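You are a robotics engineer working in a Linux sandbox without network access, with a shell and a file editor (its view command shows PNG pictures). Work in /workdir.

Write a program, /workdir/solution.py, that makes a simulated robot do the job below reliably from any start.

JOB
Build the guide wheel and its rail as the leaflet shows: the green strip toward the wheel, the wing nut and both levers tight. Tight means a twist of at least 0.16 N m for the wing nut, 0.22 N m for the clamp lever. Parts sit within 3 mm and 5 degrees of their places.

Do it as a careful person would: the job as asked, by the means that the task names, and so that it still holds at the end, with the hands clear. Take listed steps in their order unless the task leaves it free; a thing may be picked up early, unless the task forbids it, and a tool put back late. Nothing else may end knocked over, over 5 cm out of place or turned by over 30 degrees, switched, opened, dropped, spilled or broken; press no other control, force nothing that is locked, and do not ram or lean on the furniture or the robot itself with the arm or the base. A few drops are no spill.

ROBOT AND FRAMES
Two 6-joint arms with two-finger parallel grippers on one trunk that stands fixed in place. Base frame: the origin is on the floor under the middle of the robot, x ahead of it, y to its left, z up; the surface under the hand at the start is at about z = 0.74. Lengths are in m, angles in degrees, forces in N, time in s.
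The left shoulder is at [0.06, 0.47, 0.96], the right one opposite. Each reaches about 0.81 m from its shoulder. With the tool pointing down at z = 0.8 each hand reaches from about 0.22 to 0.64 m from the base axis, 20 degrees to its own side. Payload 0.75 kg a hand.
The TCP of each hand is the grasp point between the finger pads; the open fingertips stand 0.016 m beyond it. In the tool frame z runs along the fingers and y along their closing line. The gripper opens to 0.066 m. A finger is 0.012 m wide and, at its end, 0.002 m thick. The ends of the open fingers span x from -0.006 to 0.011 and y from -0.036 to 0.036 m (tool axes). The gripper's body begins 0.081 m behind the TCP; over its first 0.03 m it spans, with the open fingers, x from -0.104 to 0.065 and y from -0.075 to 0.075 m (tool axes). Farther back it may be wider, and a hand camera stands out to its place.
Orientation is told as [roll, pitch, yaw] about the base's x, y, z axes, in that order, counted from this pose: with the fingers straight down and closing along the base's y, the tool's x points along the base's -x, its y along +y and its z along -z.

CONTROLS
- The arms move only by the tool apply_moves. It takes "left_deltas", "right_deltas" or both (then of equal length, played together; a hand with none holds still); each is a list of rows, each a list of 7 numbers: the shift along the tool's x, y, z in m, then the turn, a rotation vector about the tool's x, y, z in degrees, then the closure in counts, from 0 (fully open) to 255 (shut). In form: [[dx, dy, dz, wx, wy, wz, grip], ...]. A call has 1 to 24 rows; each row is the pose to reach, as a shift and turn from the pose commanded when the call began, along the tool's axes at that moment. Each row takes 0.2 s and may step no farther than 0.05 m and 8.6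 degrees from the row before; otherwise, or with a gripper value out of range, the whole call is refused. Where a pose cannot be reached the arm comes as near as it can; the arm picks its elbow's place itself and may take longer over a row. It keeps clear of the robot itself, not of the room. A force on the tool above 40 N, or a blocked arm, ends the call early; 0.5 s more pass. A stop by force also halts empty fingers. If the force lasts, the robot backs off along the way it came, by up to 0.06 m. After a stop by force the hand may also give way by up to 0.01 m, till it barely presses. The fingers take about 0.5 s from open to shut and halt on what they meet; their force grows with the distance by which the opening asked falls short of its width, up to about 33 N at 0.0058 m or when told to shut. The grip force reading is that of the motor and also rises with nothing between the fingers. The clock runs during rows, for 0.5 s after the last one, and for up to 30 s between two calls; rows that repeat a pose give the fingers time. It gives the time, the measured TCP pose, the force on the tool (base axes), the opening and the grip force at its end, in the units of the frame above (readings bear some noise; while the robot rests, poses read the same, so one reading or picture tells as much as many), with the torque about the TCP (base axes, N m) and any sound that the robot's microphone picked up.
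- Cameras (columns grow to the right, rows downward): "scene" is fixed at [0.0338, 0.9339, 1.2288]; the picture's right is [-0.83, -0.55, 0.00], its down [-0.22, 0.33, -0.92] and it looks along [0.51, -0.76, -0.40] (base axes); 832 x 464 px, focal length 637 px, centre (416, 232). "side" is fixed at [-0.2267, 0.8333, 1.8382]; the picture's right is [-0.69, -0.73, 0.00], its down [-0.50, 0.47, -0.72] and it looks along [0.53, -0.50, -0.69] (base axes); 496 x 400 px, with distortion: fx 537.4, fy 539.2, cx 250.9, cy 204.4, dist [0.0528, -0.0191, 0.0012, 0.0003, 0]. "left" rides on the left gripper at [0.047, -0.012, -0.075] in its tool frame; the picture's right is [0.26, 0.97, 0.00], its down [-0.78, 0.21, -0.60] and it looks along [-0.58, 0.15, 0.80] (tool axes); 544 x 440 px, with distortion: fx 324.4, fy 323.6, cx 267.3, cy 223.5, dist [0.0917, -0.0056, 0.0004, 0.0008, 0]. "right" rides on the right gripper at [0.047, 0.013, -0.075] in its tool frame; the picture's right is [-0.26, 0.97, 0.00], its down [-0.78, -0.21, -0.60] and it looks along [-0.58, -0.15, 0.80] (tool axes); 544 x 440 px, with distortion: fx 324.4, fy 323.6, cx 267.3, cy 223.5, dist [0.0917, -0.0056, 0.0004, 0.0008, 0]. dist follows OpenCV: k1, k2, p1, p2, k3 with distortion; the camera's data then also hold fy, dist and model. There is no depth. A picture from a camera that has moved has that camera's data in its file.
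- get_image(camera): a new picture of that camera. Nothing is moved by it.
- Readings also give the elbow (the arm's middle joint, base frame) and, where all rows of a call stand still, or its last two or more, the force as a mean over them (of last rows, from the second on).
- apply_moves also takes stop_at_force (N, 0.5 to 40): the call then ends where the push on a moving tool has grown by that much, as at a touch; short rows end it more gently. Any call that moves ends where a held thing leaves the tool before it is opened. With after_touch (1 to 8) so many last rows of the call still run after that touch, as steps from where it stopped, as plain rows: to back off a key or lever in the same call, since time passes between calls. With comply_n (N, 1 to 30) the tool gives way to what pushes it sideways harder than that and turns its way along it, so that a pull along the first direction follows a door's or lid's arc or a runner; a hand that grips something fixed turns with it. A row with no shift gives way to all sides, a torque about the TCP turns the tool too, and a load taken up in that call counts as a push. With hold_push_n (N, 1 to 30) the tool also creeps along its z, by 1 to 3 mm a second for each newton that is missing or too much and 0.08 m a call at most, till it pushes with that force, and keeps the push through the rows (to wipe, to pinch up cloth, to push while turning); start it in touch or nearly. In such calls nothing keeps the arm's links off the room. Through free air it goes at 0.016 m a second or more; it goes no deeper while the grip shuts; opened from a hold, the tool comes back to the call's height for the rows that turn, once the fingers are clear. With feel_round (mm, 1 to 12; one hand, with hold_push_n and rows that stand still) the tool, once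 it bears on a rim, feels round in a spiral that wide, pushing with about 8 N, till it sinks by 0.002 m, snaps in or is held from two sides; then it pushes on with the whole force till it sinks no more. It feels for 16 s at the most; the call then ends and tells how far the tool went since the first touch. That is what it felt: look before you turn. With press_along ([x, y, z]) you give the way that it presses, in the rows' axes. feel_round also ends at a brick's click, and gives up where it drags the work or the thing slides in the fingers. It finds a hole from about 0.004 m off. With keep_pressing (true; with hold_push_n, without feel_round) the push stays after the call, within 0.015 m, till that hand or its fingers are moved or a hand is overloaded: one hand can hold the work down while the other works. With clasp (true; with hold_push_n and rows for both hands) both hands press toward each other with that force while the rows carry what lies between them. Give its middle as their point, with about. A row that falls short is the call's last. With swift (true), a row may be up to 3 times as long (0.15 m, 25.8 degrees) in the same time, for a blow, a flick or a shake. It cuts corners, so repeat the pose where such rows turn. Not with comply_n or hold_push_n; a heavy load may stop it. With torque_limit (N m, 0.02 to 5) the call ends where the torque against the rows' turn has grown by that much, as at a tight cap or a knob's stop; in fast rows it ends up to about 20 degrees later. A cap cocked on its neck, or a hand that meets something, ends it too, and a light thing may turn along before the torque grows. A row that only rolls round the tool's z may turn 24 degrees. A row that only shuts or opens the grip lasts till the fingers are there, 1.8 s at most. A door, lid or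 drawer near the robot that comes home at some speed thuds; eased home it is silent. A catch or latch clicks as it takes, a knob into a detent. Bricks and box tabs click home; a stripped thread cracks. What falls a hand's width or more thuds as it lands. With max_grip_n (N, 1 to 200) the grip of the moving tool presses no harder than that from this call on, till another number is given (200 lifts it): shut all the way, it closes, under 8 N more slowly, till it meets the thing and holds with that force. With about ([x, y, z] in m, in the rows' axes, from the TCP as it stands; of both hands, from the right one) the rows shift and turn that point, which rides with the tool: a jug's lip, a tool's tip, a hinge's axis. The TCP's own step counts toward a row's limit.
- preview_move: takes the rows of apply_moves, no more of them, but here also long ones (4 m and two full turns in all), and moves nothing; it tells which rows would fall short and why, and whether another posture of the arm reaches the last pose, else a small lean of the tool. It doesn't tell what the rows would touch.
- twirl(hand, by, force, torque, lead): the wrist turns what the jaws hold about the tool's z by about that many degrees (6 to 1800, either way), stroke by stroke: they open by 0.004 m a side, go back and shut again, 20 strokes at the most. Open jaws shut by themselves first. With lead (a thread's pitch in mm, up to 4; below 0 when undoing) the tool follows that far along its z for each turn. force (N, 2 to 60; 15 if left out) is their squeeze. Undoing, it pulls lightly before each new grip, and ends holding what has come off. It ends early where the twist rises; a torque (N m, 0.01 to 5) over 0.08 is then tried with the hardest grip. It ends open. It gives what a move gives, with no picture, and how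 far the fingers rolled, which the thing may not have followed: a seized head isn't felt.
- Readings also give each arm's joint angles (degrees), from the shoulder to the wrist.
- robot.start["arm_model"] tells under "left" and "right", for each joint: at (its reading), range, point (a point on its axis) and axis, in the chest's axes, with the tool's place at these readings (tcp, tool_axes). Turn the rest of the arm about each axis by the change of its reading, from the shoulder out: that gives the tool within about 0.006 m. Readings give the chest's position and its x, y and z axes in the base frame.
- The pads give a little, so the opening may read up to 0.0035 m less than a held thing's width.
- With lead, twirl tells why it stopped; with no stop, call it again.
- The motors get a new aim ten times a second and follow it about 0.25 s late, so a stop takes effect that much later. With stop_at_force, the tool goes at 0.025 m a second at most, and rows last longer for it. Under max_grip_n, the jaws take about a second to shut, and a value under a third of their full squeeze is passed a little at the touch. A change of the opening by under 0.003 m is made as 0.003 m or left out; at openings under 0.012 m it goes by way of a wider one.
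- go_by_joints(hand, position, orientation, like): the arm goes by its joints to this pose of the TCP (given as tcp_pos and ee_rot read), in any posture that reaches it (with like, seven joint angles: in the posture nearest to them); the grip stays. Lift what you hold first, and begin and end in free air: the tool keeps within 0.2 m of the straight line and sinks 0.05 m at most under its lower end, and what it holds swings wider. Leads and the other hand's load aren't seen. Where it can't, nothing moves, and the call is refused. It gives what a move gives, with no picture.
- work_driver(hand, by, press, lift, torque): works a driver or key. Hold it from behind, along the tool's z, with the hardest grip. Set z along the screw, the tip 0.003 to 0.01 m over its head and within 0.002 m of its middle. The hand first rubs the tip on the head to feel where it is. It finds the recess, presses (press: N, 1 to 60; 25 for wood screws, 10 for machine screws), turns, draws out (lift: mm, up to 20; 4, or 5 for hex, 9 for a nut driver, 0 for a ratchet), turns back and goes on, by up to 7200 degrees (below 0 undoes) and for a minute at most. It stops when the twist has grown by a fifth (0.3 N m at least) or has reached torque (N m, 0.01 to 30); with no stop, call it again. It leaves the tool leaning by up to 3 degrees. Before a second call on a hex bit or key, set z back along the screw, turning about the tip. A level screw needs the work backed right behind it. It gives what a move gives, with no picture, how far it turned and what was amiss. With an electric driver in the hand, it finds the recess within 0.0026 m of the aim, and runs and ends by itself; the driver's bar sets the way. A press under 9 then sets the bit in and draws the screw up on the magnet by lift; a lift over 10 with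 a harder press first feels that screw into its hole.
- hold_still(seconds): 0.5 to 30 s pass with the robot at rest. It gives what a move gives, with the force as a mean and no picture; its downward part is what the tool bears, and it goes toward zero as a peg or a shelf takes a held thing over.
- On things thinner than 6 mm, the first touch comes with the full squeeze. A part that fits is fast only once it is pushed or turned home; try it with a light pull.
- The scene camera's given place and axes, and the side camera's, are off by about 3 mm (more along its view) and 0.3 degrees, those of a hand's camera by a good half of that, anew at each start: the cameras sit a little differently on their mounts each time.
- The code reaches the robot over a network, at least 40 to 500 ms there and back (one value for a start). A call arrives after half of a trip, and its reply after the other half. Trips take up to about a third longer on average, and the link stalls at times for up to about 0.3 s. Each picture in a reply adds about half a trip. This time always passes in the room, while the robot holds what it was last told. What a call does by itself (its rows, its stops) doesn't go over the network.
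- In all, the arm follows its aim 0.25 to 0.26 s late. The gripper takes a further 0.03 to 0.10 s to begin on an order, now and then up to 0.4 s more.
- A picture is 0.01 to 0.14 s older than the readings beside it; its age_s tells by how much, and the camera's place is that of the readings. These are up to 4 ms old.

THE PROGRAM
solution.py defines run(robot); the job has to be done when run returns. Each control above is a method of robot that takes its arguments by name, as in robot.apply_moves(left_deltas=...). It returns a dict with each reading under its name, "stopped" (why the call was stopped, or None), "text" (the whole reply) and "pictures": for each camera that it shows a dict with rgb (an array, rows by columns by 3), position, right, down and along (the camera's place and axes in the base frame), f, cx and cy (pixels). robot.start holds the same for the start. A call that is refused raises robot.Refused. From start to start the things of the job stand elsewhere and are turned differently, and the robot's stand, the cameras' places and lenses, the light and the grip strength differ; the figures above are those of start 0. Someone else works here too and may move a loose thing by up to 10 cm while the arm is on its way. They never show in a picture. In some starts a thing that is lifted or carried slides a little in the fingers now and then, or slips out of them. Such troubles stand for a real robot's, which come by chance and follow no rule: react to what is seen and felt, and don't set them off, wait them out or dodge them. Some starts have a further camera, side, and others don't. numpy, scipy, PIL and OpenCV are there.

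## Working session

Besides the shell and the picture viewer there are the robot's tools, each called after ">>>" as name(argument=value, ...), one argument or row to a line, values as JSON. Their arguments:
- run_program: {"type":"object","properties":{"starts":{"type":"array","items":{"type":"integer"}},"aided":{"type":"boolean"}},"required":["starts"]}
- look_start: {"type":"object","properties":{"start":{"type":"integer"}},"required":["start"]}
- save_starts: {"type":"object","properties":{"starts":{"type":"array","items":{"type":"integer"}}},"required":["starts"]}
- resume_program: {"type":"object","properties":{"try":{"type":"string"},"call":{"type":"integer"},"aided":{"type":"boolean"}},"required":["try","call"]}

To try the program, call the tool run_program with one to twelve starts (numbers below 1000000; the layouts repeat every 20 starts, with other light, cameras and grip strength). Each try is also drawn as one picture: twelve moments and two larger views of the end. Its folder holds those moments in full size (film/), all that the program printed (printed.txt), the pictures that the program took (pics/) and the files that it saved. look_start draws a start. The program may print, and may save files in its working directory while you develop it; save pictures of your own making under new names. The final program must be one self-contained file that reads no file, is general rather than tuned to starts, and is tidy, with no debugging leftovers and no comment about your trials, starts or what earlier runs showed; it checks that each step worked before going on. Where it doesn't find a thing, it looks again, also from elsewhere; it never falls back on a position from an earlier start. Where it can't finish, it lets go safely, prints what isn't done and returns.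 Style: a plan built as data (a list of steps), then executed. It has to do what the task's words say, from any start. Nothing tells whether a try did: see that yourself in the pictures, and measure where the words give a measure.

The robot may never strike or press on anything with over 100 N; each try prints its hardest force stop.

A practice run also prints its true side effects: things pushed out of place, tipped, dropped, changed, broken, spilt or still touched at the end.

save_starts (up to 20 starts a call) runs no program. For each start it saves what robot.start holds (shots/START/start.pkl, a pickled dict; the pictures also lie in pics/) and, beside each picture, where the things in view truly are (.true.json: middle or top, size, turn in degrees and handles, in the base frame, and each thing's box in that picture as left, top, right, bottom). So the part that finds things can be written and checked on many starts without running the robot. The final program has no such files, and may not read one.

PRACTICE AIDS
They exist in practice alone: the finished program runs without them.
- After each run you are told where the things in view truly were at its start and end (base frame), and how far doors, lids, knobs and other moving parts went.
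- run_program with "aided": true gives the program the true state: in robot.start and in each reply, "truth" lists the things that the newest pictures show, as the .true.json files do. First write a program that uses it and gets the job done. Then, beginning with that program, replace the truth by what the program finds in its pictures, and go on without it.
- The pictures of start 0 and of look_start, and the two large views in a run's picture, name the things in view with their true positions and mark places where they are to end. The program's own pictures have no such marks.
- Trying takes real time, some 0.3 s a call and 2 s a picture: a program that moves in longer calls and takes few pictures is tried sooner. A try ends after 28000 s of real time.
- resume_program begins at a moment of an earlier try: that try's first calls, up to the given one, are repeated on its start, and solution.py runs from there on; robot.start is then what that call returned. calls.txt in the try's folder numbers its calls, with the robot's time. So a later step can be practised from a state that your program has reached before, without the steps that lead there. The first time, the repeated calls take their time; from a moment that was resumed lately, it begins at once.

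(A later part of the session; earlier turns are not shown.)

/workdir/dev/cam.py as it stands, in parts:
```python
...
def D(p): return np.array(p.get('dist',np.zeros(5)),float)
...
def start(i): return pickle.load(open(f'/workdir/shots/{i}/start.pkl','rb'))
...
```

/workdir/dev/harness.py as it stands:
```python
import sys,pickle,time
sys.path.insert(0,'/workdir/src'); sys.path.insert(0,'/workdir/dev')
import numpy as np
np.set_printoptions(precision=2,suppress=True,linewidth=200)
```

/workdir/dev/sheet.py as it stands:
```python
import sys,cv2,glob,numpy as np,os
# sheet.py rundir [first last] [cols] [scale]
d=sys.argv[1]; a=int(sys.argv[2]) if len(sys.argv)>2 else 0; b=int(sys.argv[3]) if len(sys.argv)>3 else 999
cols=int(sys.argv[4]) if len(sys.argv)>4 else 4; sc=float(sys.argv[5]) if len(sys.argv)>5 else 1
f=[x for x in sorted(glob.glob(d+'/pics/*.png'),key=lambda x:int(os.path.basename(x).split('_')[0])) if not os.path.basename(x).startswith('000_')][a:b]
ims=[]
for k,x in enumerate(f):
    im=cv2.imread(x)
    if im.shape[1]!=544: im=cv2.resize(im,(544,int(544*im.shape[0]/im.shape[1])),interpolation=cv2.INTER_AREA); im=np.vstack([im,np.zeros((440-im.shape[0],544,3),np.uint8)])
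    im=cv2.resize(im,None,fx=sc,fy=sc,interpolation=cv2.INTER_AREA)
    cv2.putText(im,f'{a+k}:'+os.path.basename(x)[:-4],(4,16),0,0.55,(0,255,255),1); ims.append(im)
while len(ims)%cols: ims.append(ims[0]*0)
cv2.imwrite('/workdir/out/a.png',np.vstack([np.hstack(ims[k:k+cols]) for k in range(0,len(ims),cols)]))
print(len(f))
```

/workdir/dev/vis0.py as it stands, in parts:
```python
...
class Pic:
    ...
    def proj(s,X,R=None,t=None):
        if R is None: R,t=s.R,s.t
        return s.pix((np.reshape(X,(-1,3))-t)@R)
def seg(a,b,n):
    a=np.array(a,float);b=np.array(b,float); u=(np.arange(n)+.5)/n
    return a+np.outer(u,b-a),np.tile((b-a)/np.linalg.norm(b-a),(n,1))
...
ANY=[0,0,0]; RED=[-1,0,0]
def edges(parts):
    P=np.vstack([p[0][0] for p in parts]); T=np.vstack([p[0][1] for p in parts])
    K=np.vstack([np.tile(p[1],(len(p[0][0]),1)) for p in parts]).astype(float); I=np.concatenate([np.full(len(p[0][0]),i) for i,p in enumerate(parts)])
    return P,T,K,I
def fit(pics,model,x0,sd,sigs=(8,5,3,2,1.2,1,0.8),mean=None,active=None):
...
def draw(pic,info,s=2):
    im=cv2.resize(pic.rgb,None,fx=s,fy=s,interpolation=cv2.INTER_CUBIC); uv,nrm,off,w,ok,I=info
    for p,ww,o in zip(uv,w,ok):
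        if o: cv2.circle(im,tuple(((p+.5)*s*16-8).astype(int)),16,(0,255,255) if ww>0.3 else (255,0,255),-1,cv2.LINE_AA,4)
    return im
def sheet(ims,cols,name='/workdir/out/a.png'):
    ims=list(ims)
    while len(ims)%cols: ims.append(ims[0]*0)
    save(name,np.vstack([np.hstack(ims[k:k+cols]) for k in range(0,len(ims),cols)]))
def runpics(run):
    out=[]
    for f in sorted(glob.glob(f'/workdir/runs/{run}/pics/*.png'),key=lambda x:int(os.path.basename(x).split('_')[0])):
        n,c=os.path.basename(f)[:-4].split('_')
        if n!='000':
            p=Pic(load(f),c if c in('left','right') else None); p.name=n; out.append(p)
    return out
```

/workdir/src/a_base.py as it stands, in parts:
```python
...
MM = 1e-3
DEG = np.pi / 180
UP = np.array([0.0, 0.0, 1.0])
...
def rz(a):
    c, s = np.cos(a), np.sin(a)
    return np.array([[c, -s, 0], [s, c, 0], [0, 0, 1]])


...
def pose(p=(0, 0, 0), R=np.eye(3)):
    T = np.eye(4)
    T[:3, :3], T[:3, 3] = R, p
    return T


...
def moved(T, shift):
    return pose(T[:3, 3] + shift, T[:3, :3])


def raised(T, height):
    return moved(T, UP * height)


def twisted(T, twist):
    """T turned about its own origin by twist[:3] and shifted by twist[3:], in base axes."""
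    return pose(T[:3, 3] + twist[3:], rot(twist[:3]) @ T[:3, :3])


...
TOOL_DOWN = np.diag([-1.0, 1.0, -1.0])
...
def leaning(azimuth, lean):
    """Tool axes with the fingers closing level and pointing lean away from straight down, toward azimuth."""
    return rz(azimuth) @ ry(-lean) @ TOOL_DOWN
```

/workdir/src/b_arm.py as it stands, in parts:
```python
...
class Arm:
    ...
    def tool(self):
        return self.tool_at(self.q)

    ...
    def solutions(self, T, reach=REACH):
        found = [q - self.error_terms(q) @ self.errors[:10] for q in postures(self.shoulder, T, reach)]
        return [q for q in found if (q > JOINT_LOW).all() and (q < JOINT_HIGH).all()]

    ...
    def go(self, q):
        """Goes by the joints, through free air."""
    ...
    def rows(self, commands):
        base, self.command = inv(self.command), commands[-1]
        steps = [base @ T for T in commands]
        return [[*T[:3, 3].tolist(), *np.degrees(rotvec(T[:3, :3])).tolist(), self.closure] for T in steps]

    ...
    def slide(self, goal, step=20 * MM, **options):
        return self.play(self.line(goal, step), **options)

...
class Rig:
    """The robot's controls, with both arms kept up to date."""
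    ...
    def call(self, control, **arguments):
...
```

>>> run_program(
  starts=[0],
)

```text
start 0: the program ran to its end; ended at 254 s after 194 calls; force stops 0; side effects: none; picture: runs/010_start0/film.png
truly, at the start (base frame, m): bronze bush middle [0.598, -0.293, 0.747], turned 45.0 degrees; wheel disc middle [0.427, 0.284, 0.765], turned -8.0 degrees; wheel tyre middle [0.697, 0.314, 0.758], turned 126.0 degrees; wheel hub middle [0.612, 0.506, 0.759], turned -145.0 degrees; ball bearing middle [0.457, -0.197, 0.748], turned 131.0 degrees; black spacer middle [0.392, 0.447, 0.746], turned 92.0 degrees; guide rail middle [0.414, -0.01, 0.748], turned -72.0 degrees; post sleeve middle [0.727, -0.249, 0.761], turned 106.0 degrees; post sleeve middle [0.608, -0.159, 0.761], turned -164.0 degrees; wing nut middle [0.474, 0.481, 0.752], turned 76.0 degrees; clamp lever middle [0.533, -0.444, 0.752], turned 165.0 degrees; clamp lever middle [0.693, -0.415, 0.752], turned -139.0 degrees
truly, at the end (base frame, m): bronze bush middle [0.598, -0.293, 0.747], turned 45.0 degrees; wheel disc middle [0.427, 0.284, 0.765], turned -8.0 degrees; wheel tyre middle [0.697, 0.314, 0.758], turned 126.0 degrees; wheel hub middle [0.612, 0.506, 0.759], turned -145.0 degrees; ball bearing middle [0.457, -0.197, 0.748], turned 131.0 degrees; black spacer middle [0.392, 0.447, 0.746], turned 92.0 degrees; guide rail middle [0.414, -0.01, 0.748], turned -72.0 degrees; post sleeve middle [0.727, -0.249, 0.761], turned 106.0 degrees; post sleeve middle [0.608, -0.159, 0.761], turned -164.0 degrees; wing nut middle [0.474, 0.481, 0.752], turned 76.0 degrees; clamp lever middle [0.533, -0.444, 0.752], turned 165.0 degrees; clamp lever middle [0.693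, -0.415, 0.752], turned -139.0 degrees
] [ 0.5  1.1 -2.7]
l [-0.5 -0.3 -0.8] [-0.8 -1.2 -1. ] [-0.6  0.5 -0.7] [ 0.1 -0.1  0.1] [1.2 0.9 2.6] [-1.3  0.  -4.4] [ 1.  -0.1 -0.5]
l [-1.1  0.4 -0.4] [-0.2  0.9  1.9] [0.1 1.6 0.2] [-0.3  0.6 -0.9] [ 0.5 -0.3  0.1] [ 0.5 -0.8  0.5] [1.2 0.3 0.3]
l [0.5 0.2 0.6] [0.4 0.5 1.4] [-2.1  0.4 -2.7] [ 1.5 -0.1  2.4] [ 0.3  0.6 -0.9] [ 0.3 -0.9 -0.5] [-0.6 -1.1 -0.8]
l [-0.2 -1.4 -1.2] [-0.4 -0.2  0.6] [-1.2  1.2 -1.3] [0.5 0.7 1.4] [ 0.5 -1.  -0.4] [ 1.  -2.4  1.7] [ 0.4 -0.2  0.3]
l [-1.5  0.5  0.8] [-0.2  0.3  2.4] [-0.8 -0.5 -1.3] [ 0.5 -0.1 -0.5] [ 0.4 -0.6 -0.5] [ 0.6  0.3 -0.8] [ 1.4 -0.  -0.7]
l [-0.5 -0.6  0.3] [ 0.2 -0.9  1.4] [ 0.8 -0.7 -0.2] [ 0.8  0.6 -1. ] [-0.1 -0.  -0.4] [-0.7 -0.6  0.5] [-1.5 -0.5 -0.9]
l [-0.1  1.2  0.2] [-0.3 -0.7 -0.1] [ 0.3 -1.1  0. ] [-0.7  0.2 -0.5] [-0.8  0.7 -1.3] [0.3 0.2 0.6] [-0.9  0.6  0.6]
l [-0.9  0.9 -0.4] [0.4 1.  2.3] [-0.4 -0.1 -1.3] [-0.  -1.  -1.3] [ 0.  -0.7 -0.9] [0.1 0.1 0.5] [1.7 0.  2.5]
r [0.7 0.4 0.1] [0.5 0.4 0.3] [-0.2 -0.1  0.5] [-0.2 -0.5 -0.2] [-0.2 -2.1 -1.9] [-0.2 -0.6 -0.1] [-0.9  1.   0.9]
r [ 0.9  0.5 -0.5] [ 0.1 -1.6  0.9] [-0.4  0.6  0.3] [ 0.3  1.  -0.1] [-0.   0.9 -0.6] [-0.4 -0.5  0.2] [-0.8 -0.6 -0.4]
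r [-1.1  1.1  1.6] [ 0.3 -1.5  1.6] [-0.6  0.3 -1.9] [ 1.6 -0.5  0.6] [ 1.   0.  -0.3] [-1.   0.  -0.3] [-1.2 -0.3 -1.8]
r [-1.  -0.3 -0.4] [-1.   0.4 -0.3] [0.5 0.6 1.2] [ 0.3 -0.  -0.1] [-1.1  0.9 -1.1] [ 1.1 -0.9  1.2] [ 1.8 -0.6  0.4]
r [-0.5  0.8  1.3] [ 0.1 -0.3 -0.7] [ 0.5 -0.4 -1.2] [ 1.  -0.7  1.4] [-1.3 -0.8 -0.2] [1.2 0.9 0.7] [ 0.9  0.9 -0.8]
r [ 1.8 -0.2  8.2] [ 0.5 -0.8 -1. ] [-0.2 -1.7 -3.5] [-1.   1.7 -1.7] [0.1 1.9 1.9] [ 1.4  0.6 -2.2] [ 0.4 -0.8 -2.2]
r [-0.7 -0.4 -0. ] [0.1 0.5 1.6] [ 0.2  1.3 -1.2] [0.3 0.9 0. ] [-0.2 -0.7  0.9] [ 0.4 -0.6  0.6] [ 0.8 -1.3  1.6]
r [ 1.4  2.5 -0.2] [ 0.1 -2.   0.9] [-0.2 -1.5  0.3] [-0.2  0.2 -0.3] [-0.2  0.6 -0.5] [ 0.2 -0.3 -0.7] [-1.  -1.3  0.1]
r [ 0.1  0.2 -0.7] [0.1 0.2 0.3] [ 0.8 -0.7 -0.8] [ 0.5  0.3 -0.5] [-0.4  0.1  1.6] [-0.9 -1.   1. ] [-1.3 -0.2 -0.5]
r [-0.7 -2.1 -0.3] [2.  0.8 3.3] [-3.6  1.3 -3.2] [-0.2 -0.   0.7] [ 0.3 -0.4  1. ] [ 0.6 -0.3 -0. ] [ 0.3  0.2 -0.3]
r [ 0.5  2.5 -1.3] [0.1 0.1 0.5] [ 0.2 -0.8  0.4] [-1.  -1.2 -1.6] [-0.2 -0.8 -0.1] [ 0. -0. -0.] [0.5 0.5 2.2]
r [ 0.1  2.2 -0.3] [ 0.9 -0.   2.4] [-0.1 -1.7 -0.4] [-0.6 -2.  -1.3] [-0.3 -1.2  0.6] [-0.7  0.5  0.7] [-1.2  0.5 -0.1]
[[0.91 1.17 1.81]
 [0.69 0.94 1.51]
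 [1.04 0.95 1.67]
 [0.76 0.83 1.54]
 [0.73 0.89 1.22]
 [0.74 0.87 1.34]
 [0.99 0.72 1.19]]
```

```bash
cd /workdir; python3 dev/sheet.py runs/009_start0 0 5 3 1.2
```

```text
5
```

View /workdir/out/a.png

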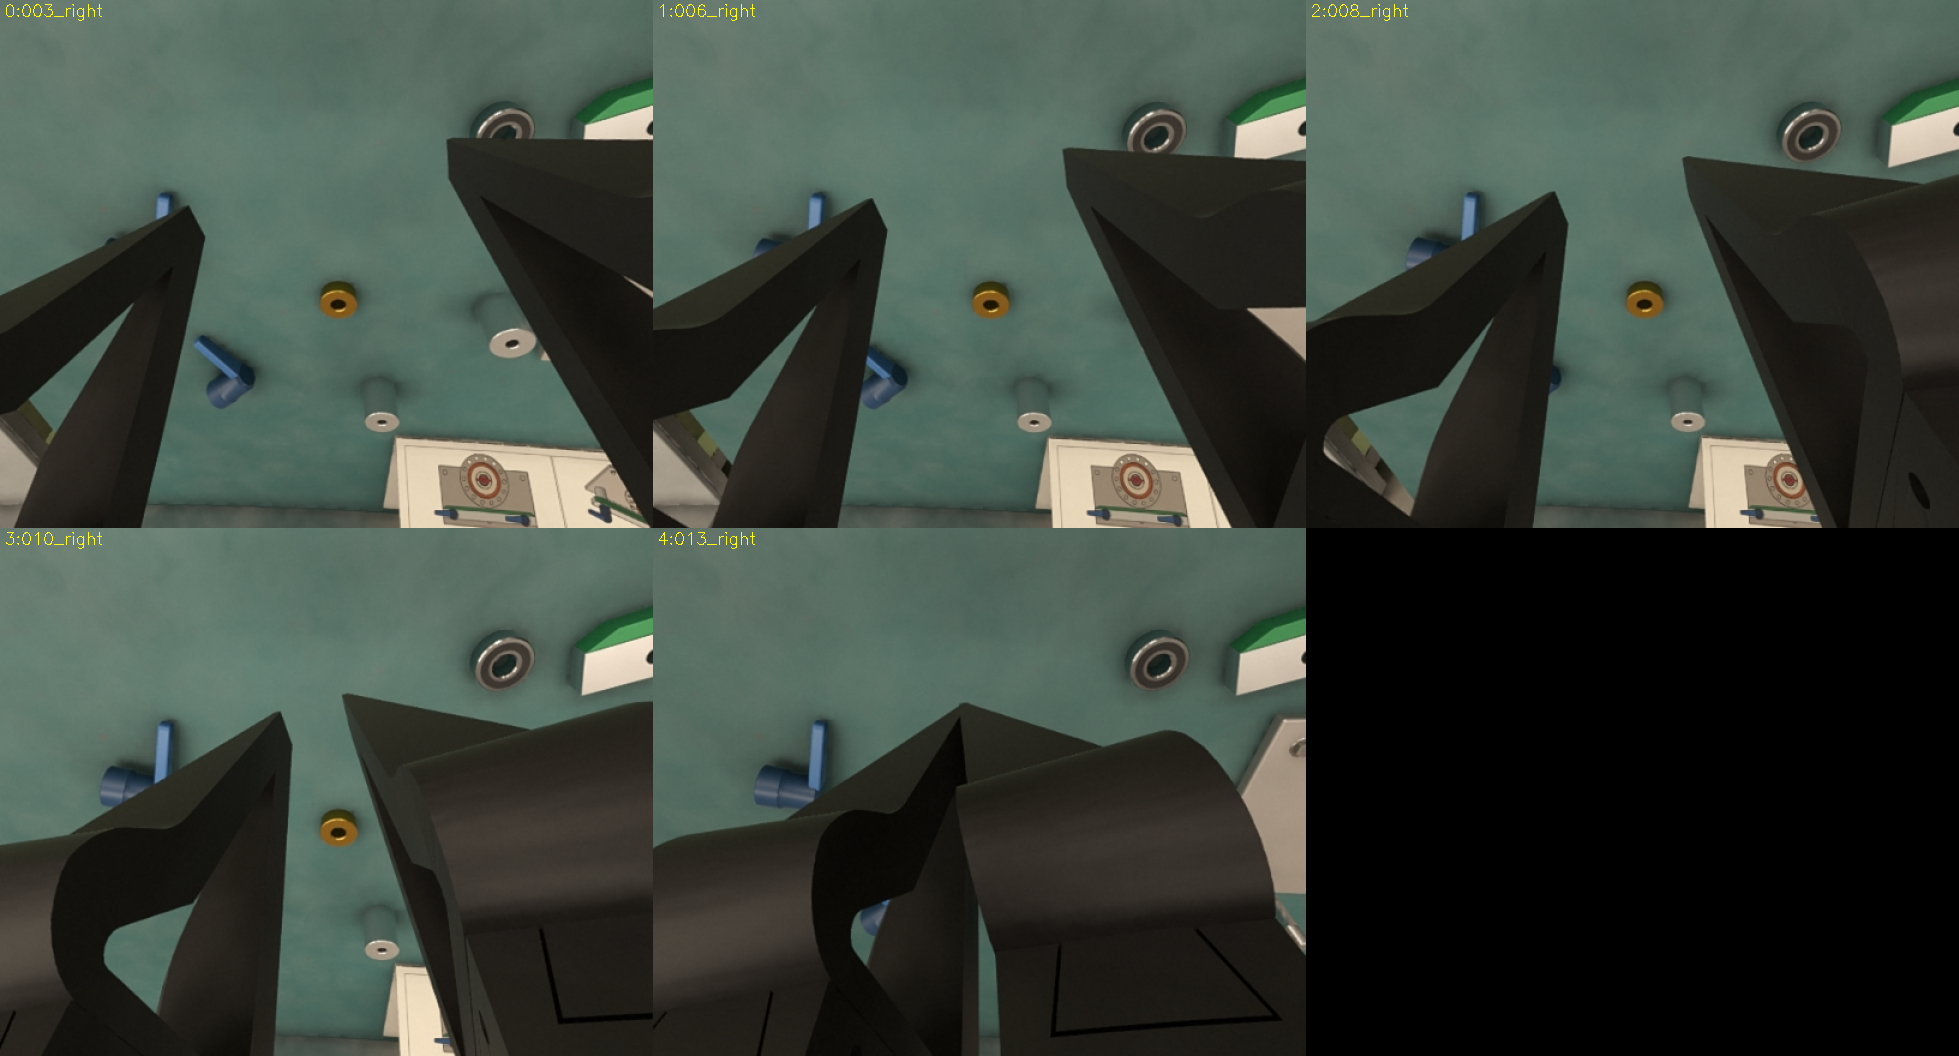

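```bash
cd /workdir; cat > solution.py <<'E'
import sys; sys.path.insert(0,'/workdir/dev')
from harness import *
from b_arm import *
def run(robot):
    rig=Rig(robot); rng=np.random.default_rng(1); E={0:[],1:[]}; out=open('res.txt','w')
    for h,arm in rig.arms.items():
        sg=arm.sign
        def nudge(d): rig.call('apply_moves',**{h+'_deltas':arm.rows([moved(arm.command,d)])})
        for i in range(16):
            while 1:
                p=np.array([rng.uniform(.45,.62),sg*rng.uniform(0.02,.2),rng.uniform(.92,.95)]); d=p-arm.shoulder
                T=pose(p,leaning(np.arctan2(d[1],d[0])+rng.uniform(-.4,.4),rng.uniform(25,45)*DEG))
                q=arm.solutions(raised(T,.03))
                if q and abs(q[0][4])>.3: break
            Z=rz(np.arctan2(d[1],d[0]))
            arm.go(q[0]); arm.slide(T,10*MM); e=[(T[:3,3]-arm.tool[:3,3])*1e3]
            dz=-.002*(i%2)
            for k in range(6):
                m=T[:3,3]-arm.tool[:3,3]; m[2]=0; m=m@Z; m=Z@np.where(abs(m)>.0003,m,0); T=raised(T,dz)
                nudge(m+UP*dz); e.append((T[:3,3]-arm.tool[:3,3])*1e3)
            for k in range(2):
                T=raised(T,-.005); nudge(-.005*UP); e.append((T[:3,3]-arm.tool[:3,3])*1e3)
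            e=np.array(e)@Z; E[i%2].append(e); print(h[0],i%2,*e.round(1),file=out)
        arm.go(arm.solutions(pose([.3,sg*.45,1],TOOL_DOWN))[0])
    print(np.hstack([np.sqrt((np.array(E[k])**2).mean(0)) for k in E]))
E
```

```text
(no output)
```

>>> run_program(
  starts=[0],
)

```text
start 0: the program ran to its end; ended at 386 s after 322 calls; force stops 0; side effects: none; picture: runs/011_start0/film.png
truly, at the start (base frame, m): bronze bush middle [0.598, -0.293, 0.747], turned 45.0 degrees; wheel disc middle [0.427, 0.284, 0.765], turned -8.0 degrees; wheel tyre middle [0.697, 0.314, 0.758], turned 126.0 degrees; wheel hub middle [0.612, 0.506, 0.759], turned -145.0 degrees; ball bearing middle [0.457, -0.197, 0.748], turned 131.0 degrees; black spacer middle [0.392, 0.447, 0.746], turned 92.0 degrees; guide rail middle [0.414, -0.01, 0.748], turned -72.0 degrees; post sleeve middle [0.727, -0.249, 0.761], turned 106.0 degrees; post sleeve middle [0.608, -0.159, 0.761], turned -164.0 degrees; wing nut middle [0.474, 0.481, 0.752], turned 76.0 degrees; clamp lever middle [0.533, -0.444, 0.752], turned 165.0 degrees; clamp lever middle [0.693, -0.415, 0.752], turned -139.0 degrees
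truly, at the end (base frame, m): bronze bush middle [0.598, -0.293, 0.747], turned 45.0 degrees; wheel disc middle [0.427, 0.284, 0.765], turned -8.0 degrees; wheel tyre middle [0.697, 0.314, 0.758], turned 126.0 degrees; wheel hub middle [0.612, 0.506, 0.759], turned -145.0 degrees; ball bearing middle [0.457, -0.197, 0.748], turned 131.0 degrees; black spacer middle [0.392, 0.447, 0.746], turned 92.0 degrees; guide rail middle [0.414, -0.01, 0.748], turned -72.0 degrees; post sleeve middle [0.727, -0.249, 0.761], turned 106.0 degrees; post sleeve middle [0.608, -0.159, 0.761], turned -164.0 degrees; wing nut middle [0.474, 0.481, 0.752], turned 76.0 degrees; clamp lever middle [0.533, -0.444, 0.752], turned 165.0 degrees; clamp lever middle [0.693, -0.415, 0.752], turned -139.0 degrees
[[0.75 1.31 1.05 0.77 1.41 0.8 ]
 [0.74 0.7  3.09 0.57 0.94 3.86]
 [0.56 0.48 3.58 0.74 0.43 3.45]
 [0.55 0.6  4.05 0.66 0.47 2.35]
 [0.62 0.66 4.2  0.62 0.55 2.38]
 [0.54 0.69 4.72 0.59 0.59 2.71]
 [0.55 0.64 5.08 0.66 0.69 3.14]
 [0.81 0.63 2.65 1.33 0.82 2.43]
 [1.61 0.64 2.31 1.52 0.84 2.43]]
```

```bash
cd /workdir; head -14 runs/011_start0/res.txt
```

```text
l 0 [-0.1 -0.2 -0.5] [ 0.1 -0.2  0.2] [ 0.2 -0.2  0.5] [ 0.3 -0.1  0.8] [ 0.4 -0.1  1. ] [ 0.5 -0.1  1.2] [0.9 0.  2.6] [-0.7  0.   1.3] [-0.8  0.1  1. ]
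l 1 [ 0.6  0.9 -1.7] [-0.2 -0.7 -0.6] [ 0.2 -0.7 -0.9] [ 0.  -0.6  0.8] [-0.5 -0.5 -0.6] [ 0.5 -0.7  0.5] [ 0.  -0.1 -0.4] [0.1 0.1 0.4] [-0.8  0.2  0.3]
l 0 [ 0.3  1.4 -0. ] [0.8 0.3 3.4] [ 0.4 -0.1  4.3] [ 0.1 -0.3  4.3] [ 0.  -0.4  4.3] [-0.1 -0.6  4.8] [-0.1 -0.7  4.7] [-0.9 -0.4 -0.4] [-1.6 -0.8 -1.1]
l 1 [0.2 1.7 0.2] [0.5 1.8 0.3] [ 0.1 -0.7  2.2] [-0.  -0.6  1.4] [-0.5 -0.8  0.2] [-0.5 -0.7  0.3] [-0.6 -0.9  0.3] [ 0.  -1.1  0.4] [-0.7 -0.8  0.2]
l 0 [1.1 0.6 0.1] [1.2 0.4 6.5] [-0.5  0.4  6. ] [-0.8  0.4  5.5] [-1.   0.4  5.5] [0.6 0.3 9. ] [0.8 0.3 9.2] [-0.1  0.3  3.5] [-0.9  0.2 -0.1]
l 1 [-0.9  0.1 -0.6] [0.5 0.3 0.8] [1.4 0.3 1.2] [1.8 0.5 4.3] [0.7 0.3 5.4] [-0.6  0.2  5.6] [-1.8  0.1  2.8] [-3.1 -0.3  0.3] [-2.9 -1.1 -0.2]
l 0 [-1.4 -0.  -0.2] [ 0.6 -0.2  5.2] [ 0.8 -0.1  6. ] [ 0.9 -0.1  6.3] [ 0.9 -0.   6.3] [-0.4  0.   4.9] [-0.4  0.   4.8] [-1.6  0.1 -0.4] [-0.8  0.6 -0.7]
l 1 [-0.4 -2.3 -0.3] [ 0.2 -1.4 -0.3] [ 0.9 -0.3 -0.2] [0.7 0.2 0.9] [0.4 0.3 0.4] [-0.2  0.3  2.6] [-0.9  1.   1.4] [-1.9  0.6  0.5] [-2.2  0.8  0.3]
l 0 [ 1.2  2.3 -1.1] [1.6 1.2 4.6] [ 0.3 -0.8  4.6] [-1.1 -0.8  3.7] [-1.3 -0.8  3.7] [-0.5 -1.   5.2] [ 0.1 -0.7  6.2] [ 0.1 -0.9  2.9] [-0.4 -0.6 -0.8]
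l 1 [ 0.2 -0.6 -0.1] [-0.1 -0.7  1.3] [-0.4 -0.1  0.5] [ 0.1 -0.1  0.9] [0.5 0.1 0.1] [0.  0.5 1.5] [0.7 0.6 0.8] [ 1.5  0.6 -0.7] [ 1.4  0.5 -1.2]
l 0 [-0.3  1.3  1.5] [0.1 1.3 2.3] [0.2 0.2 2.5] [0.3 0.3 2.7] [0.4 0.2 2.8] [0.4 0.2 2.9] [ 0.6 -0.8  3.2] [-0.2 -0.7 -0.1] [-0.8 -0.6 -0.5]
l 1 [ 0.4  1.8 -0.3] [0.6 0.8 0.6] [0.8 0.6 0.9] [ 0.  -0.   0.1] [-0.5 -0.2  0.3] [-0.2 -0.2 -0.2] [-0.7 -0.8  0.2] [-1.4 -1.6 -1. ] [-0.8 -1.8 -0.1]
l 0 [ 0.1 -0.1 -1.2] [ 0.2 -0.1 -1. ] [ 0.4 -0.4 -0.4] [ 0.3 -0.5  0.7] [ 0.4 -0.5  2. ] [ 0.4 -0.5  2.1] [ 0.3 -0.6  2.1] [-0.7 -0.4  1.2] [-1.3 -0.2 -0.3]
l 1 [-0.6 -0.5  0.1] [ 0.6 -0.9  1.1] [ 0.2 -0.8  2. ] [ 0.2 -0.8  0.8] [ 0.5  0.7 -0.1] [0.5 0.9 1.6] [0.  0.7 1.4] [-0.6  0.8 -0.6] [-0.7  0.4  0. ]
```

```bash
cd /workdir/dev; cat > fg1.py <<'E'
from vis0 import *
import cam
sys=__import__('sys'); sys.path.insert(0,'/workdir/src'); import a_base as B
pics=[p for p in runpics('009_start0')]; print([(p.name,p.hand) for p in pics])
E
python3 fg1.py; grep -n image ../runs/009_start0/calls.txt | head -20; ls ../runs/009_start0/pics; head -5 ../runs/009_start0/calls.txt
```

```text
[('003', 'right'), ('006', 'right'), ('008', 'right'), ('010', 'right'), ('013', 'right'), ('015', 'right'), ('113', 'left'), ('115', 'left'), ('118', 'left'), ('120', 'left'), ('122', 'left'), ('125', 'left')]
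3:3 4.0 s get_image
5:5 6.4 s get_image
7:7 9.0 s get_image
9:9 11.4 s get_image
11:11 13.8 s get_image
13:13 16.4 s get_image
92:92 127.8 s get_image
94:94 130.2 s get_image
96:96 132.6 s get_image
98:98 135.0 s get_image
100:100 137.4 s get_image
102:102 140.0 s get_image
000_left.json
000_left.png
000_right.json
000_right.png
000_scene.json
000_scene.png
000_side.json
000_side.png
003_right.json
003_right.png
006_right.json
006_right.png
008_right.json
008_right.png
010_right.json
010_right.png
013_right.json
013_right.png
015_right.json
015_right.png
113_left.json
113_left.png
115_left.json
115_left.png
118_left.json
118_left.png
120_left.json
120_left.png
122_left.json
122_left.png
125_left.json
125_left.png
1 2.0 s go_by_joints
2 3.7 s apply_moves
3 4.0 s get_image
4 6.0 s apply_moves
5 6.4 s get_image
```

```bash
cd /workdir/dev; cat > fg1.py <<'E'
from vis0 import *
import cam
from scipy.optimize import least_squares
sys=__import__('sys'); sys.path.insert(0,'/workdir/src'); import a_base as B
pics=[p for p in runpics('009_start0')]; G=[.066,.0494,.0329,.0163,0,.066]*2
for p,g in zip(pics,G): p.g=g; p.k=int(p.hand=='left'); p.mask[:]=False
pics=[p for p in pics if p.g>.01]
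for s in range(1,20):
    st=cam.start(s)
    for h in ('left','right'):
        p=Pic(st['pictures'][h],h); p.g=.066; p.k=max(q.k for q in pics)+1; p.mask[:]=False; pics.append(p)
# initial points by triangulation
M=B.CAMERA_MOUNT['right']; p0=pics[0]
def tri(obs):
    f=lambda X:np.ravel([p0.proj(X*[1,s,1]+[0,s*g/2,0],M[:3,:3],M[:3,3])[0]-np.array(uv)/1.2 for s,g,uv in obs])
    r=least_squares(f,[0,0,0.]); return r.x*1e3,r.fun
print(tri([(1,.066,(447,139)),(1,.0494,(410,149)),(1,.0329,(377,157)),(1,.0163,(343,166)),(-1,.066,(189,206)),(-1,.0494,(219,198)),(-1,.0329,(248,191)),(-1,.0163,(279,183))]))
print(tri([(1,.066,(450,178)),(1,.0494,(414,186)),(-1,.066,(205,237)),(-1,.0494,(234,229)),(-1,.0329,(262,223)),(-1,.0163,(292,216))]))
D0=np.array([.006,.0005,.016,-.006,0,.016,-.02,0.0,.025,.03])
def finger(D,s,g):
    A=D[0:3]; Bp=D[3:6]; C=np.array([D[6],D[7],-.05]); Dd=np.array([D[8],D[9],-.03]); f=lambda X:X*[1,s,1]+[0,s*g/2,0]
    A2=A+[0,.0015,0]
    return [(seg(f(A),f(Bp),6),ANY),(seg(f(Bp),f(C),20),ANY),(seg(f(A2),f(A2+(Dd-A2)*(.5 if g>.04 else .3)),12),ANY)]
def line(obs,z,P0):
    def f(X):
        o=[]
        for s,g,uv in obs:
            a,b=p0.proj(np.array([P0,[*X,z]])*[1,s,1]+[0,s*g/2,0],M[:3,:3],M[:3,3]); d=(b-a)/np.linalg.norm(b-a); e=np.array(uv)/1.2-a; o.append(d[0]*e[1]-d[1]*e[0])
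        return o
    r=least_squares(f,[0,0.01]); print(r.x*1e3,r.fun); return r.x
D0[6:8]=line([(1,.066,(653,513)),(1,.0494,(582,527)),(1,.0329,(517,527)),(-1,.066,(140,527)),(-1,.0494,(183,527)),(-1,.0329,(227,527))],-.05,D0[3:6])
D0[8:10]=line([(1,.066,(653,140)),(1,.0494,(653,160)),(1,.0329,(615,183)),(-1,.066,(0,297)),(-1,.0494,(0,322)),(-1,.0329,(40,313))],-.03,D0[0:3]+[0,.0015,0])
n=len(D0); K=max(p.k for p in pics)+1
def model(x,i):
    p=pics[i]; T=B.twisted(B.CAMERA_MOUNT[p.hand],x[n+6*p.k:n+6*p.k+6]); return *edges(finger(x,1,p.g)+finger(x,-1,p.g)),T[:3,:3],T[:3,3]
x,C,info=fit(pics,model,np.r_[D0,np.zeros(6*K)],[.005]*n+([.003]*3+[.0017]*3)*K,sigs=(10,8,6,4,3,2,1.5,1,1),active=lambda i:list(range(n))+list(range(n+6*pics[i].k,n+6*pics[i].k+6)))
print(x[:n]*1e3,np.sqrt(np.diag(C))[:n]*1e3); X=x[n:].reshape(-1,6); print(np.c_[np.degrees(X[:,:3]),X[:,3:]*1e3][[0,1,16,17,28,29]]); print(np.degrees(X[:,:3].std(0)),X[:,3:].std(0)*1e3, np.sqrt(np.diag(C))[-6:]*1e3); print([round(float(i[3].sum()/i[4].sum()),2) for i in info])
sheet([draw(p,i,1) for p,i in zip(pics[:12],info)],4)
E
python3 fg1.py
```

```text
(array([ 9.63,  0.03, 16.72]), array([ 0.44,  0.11,  1.05, -0.16, -0.28,  0.76,  0.06,  0.53, -0.25, -0.82, -0.34, -0.18,  0.66, -0.5 ,  0.64, -0.25]))
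(array([ 0.32, -0.35, 15.7 ]), array([-0.64, -0.07,  0.67,  0.32, -0.13, -0.62, -0.43,  0.53,  0.35, -0.09,  0.07, -0.07]))
[-23.61   6.76] [-4.33  1.4   1.13 -0.64 -1.09 -1.23]
[16.61 28.85] [-5.42 -2.19  1.77  5.36 -5.35 -3.69]
[  8.83  -0.02  15.93  -1.    -0.17  15.58 -24.32   6.22  17.8   22.4 ] [0.28 0.06 0.33 0.28 0.05 0.31 0.31 0.07 0.36 0.81]
[[-0.1  -0.04 -0.02 -0.74  0.06 -1.05]
 [-0.01  0.18 -0.02  1.78 -0.66  0.86]
 [-0.04 -0.02 -0.27 -1.78  0.73  1.  ]
 [-0.01  0.01 -0.05 -2.09  0.24  1.9 ]
 [-0.08 -0.04 -0.07 -0.76  0.28 -0.67]
 [-0.01  0.01 -0.03 -0.93  1.22  2.18]]
[0.07 0.05 0.07] [1.52 0.87 1.46] [1.86 2.31 1.66 0.31 0.22 0.35]
[0.89, 0.7, 0.71, 0.89, 0.9, 0.94, 0.74, 0.74, 0.87, 0.97, 0.97, 0.96, 0.97, 0.96, 0.97, 0.93, 0.96, 0.93, 0.95, 0.96, 0.97, 0.98, 0.97, 0.97, 0.93, 0.96, 0.97, 0.96, 0.97, 0.97, 0.95, 0.97, 0.97, 0.97, 0.98, 0.97, 0.97, 0.98, 0.96, 0.97, 0.96, 0.98, 0.96, 0.96, 0.96, 0.97, 0.93, 0.91]
```

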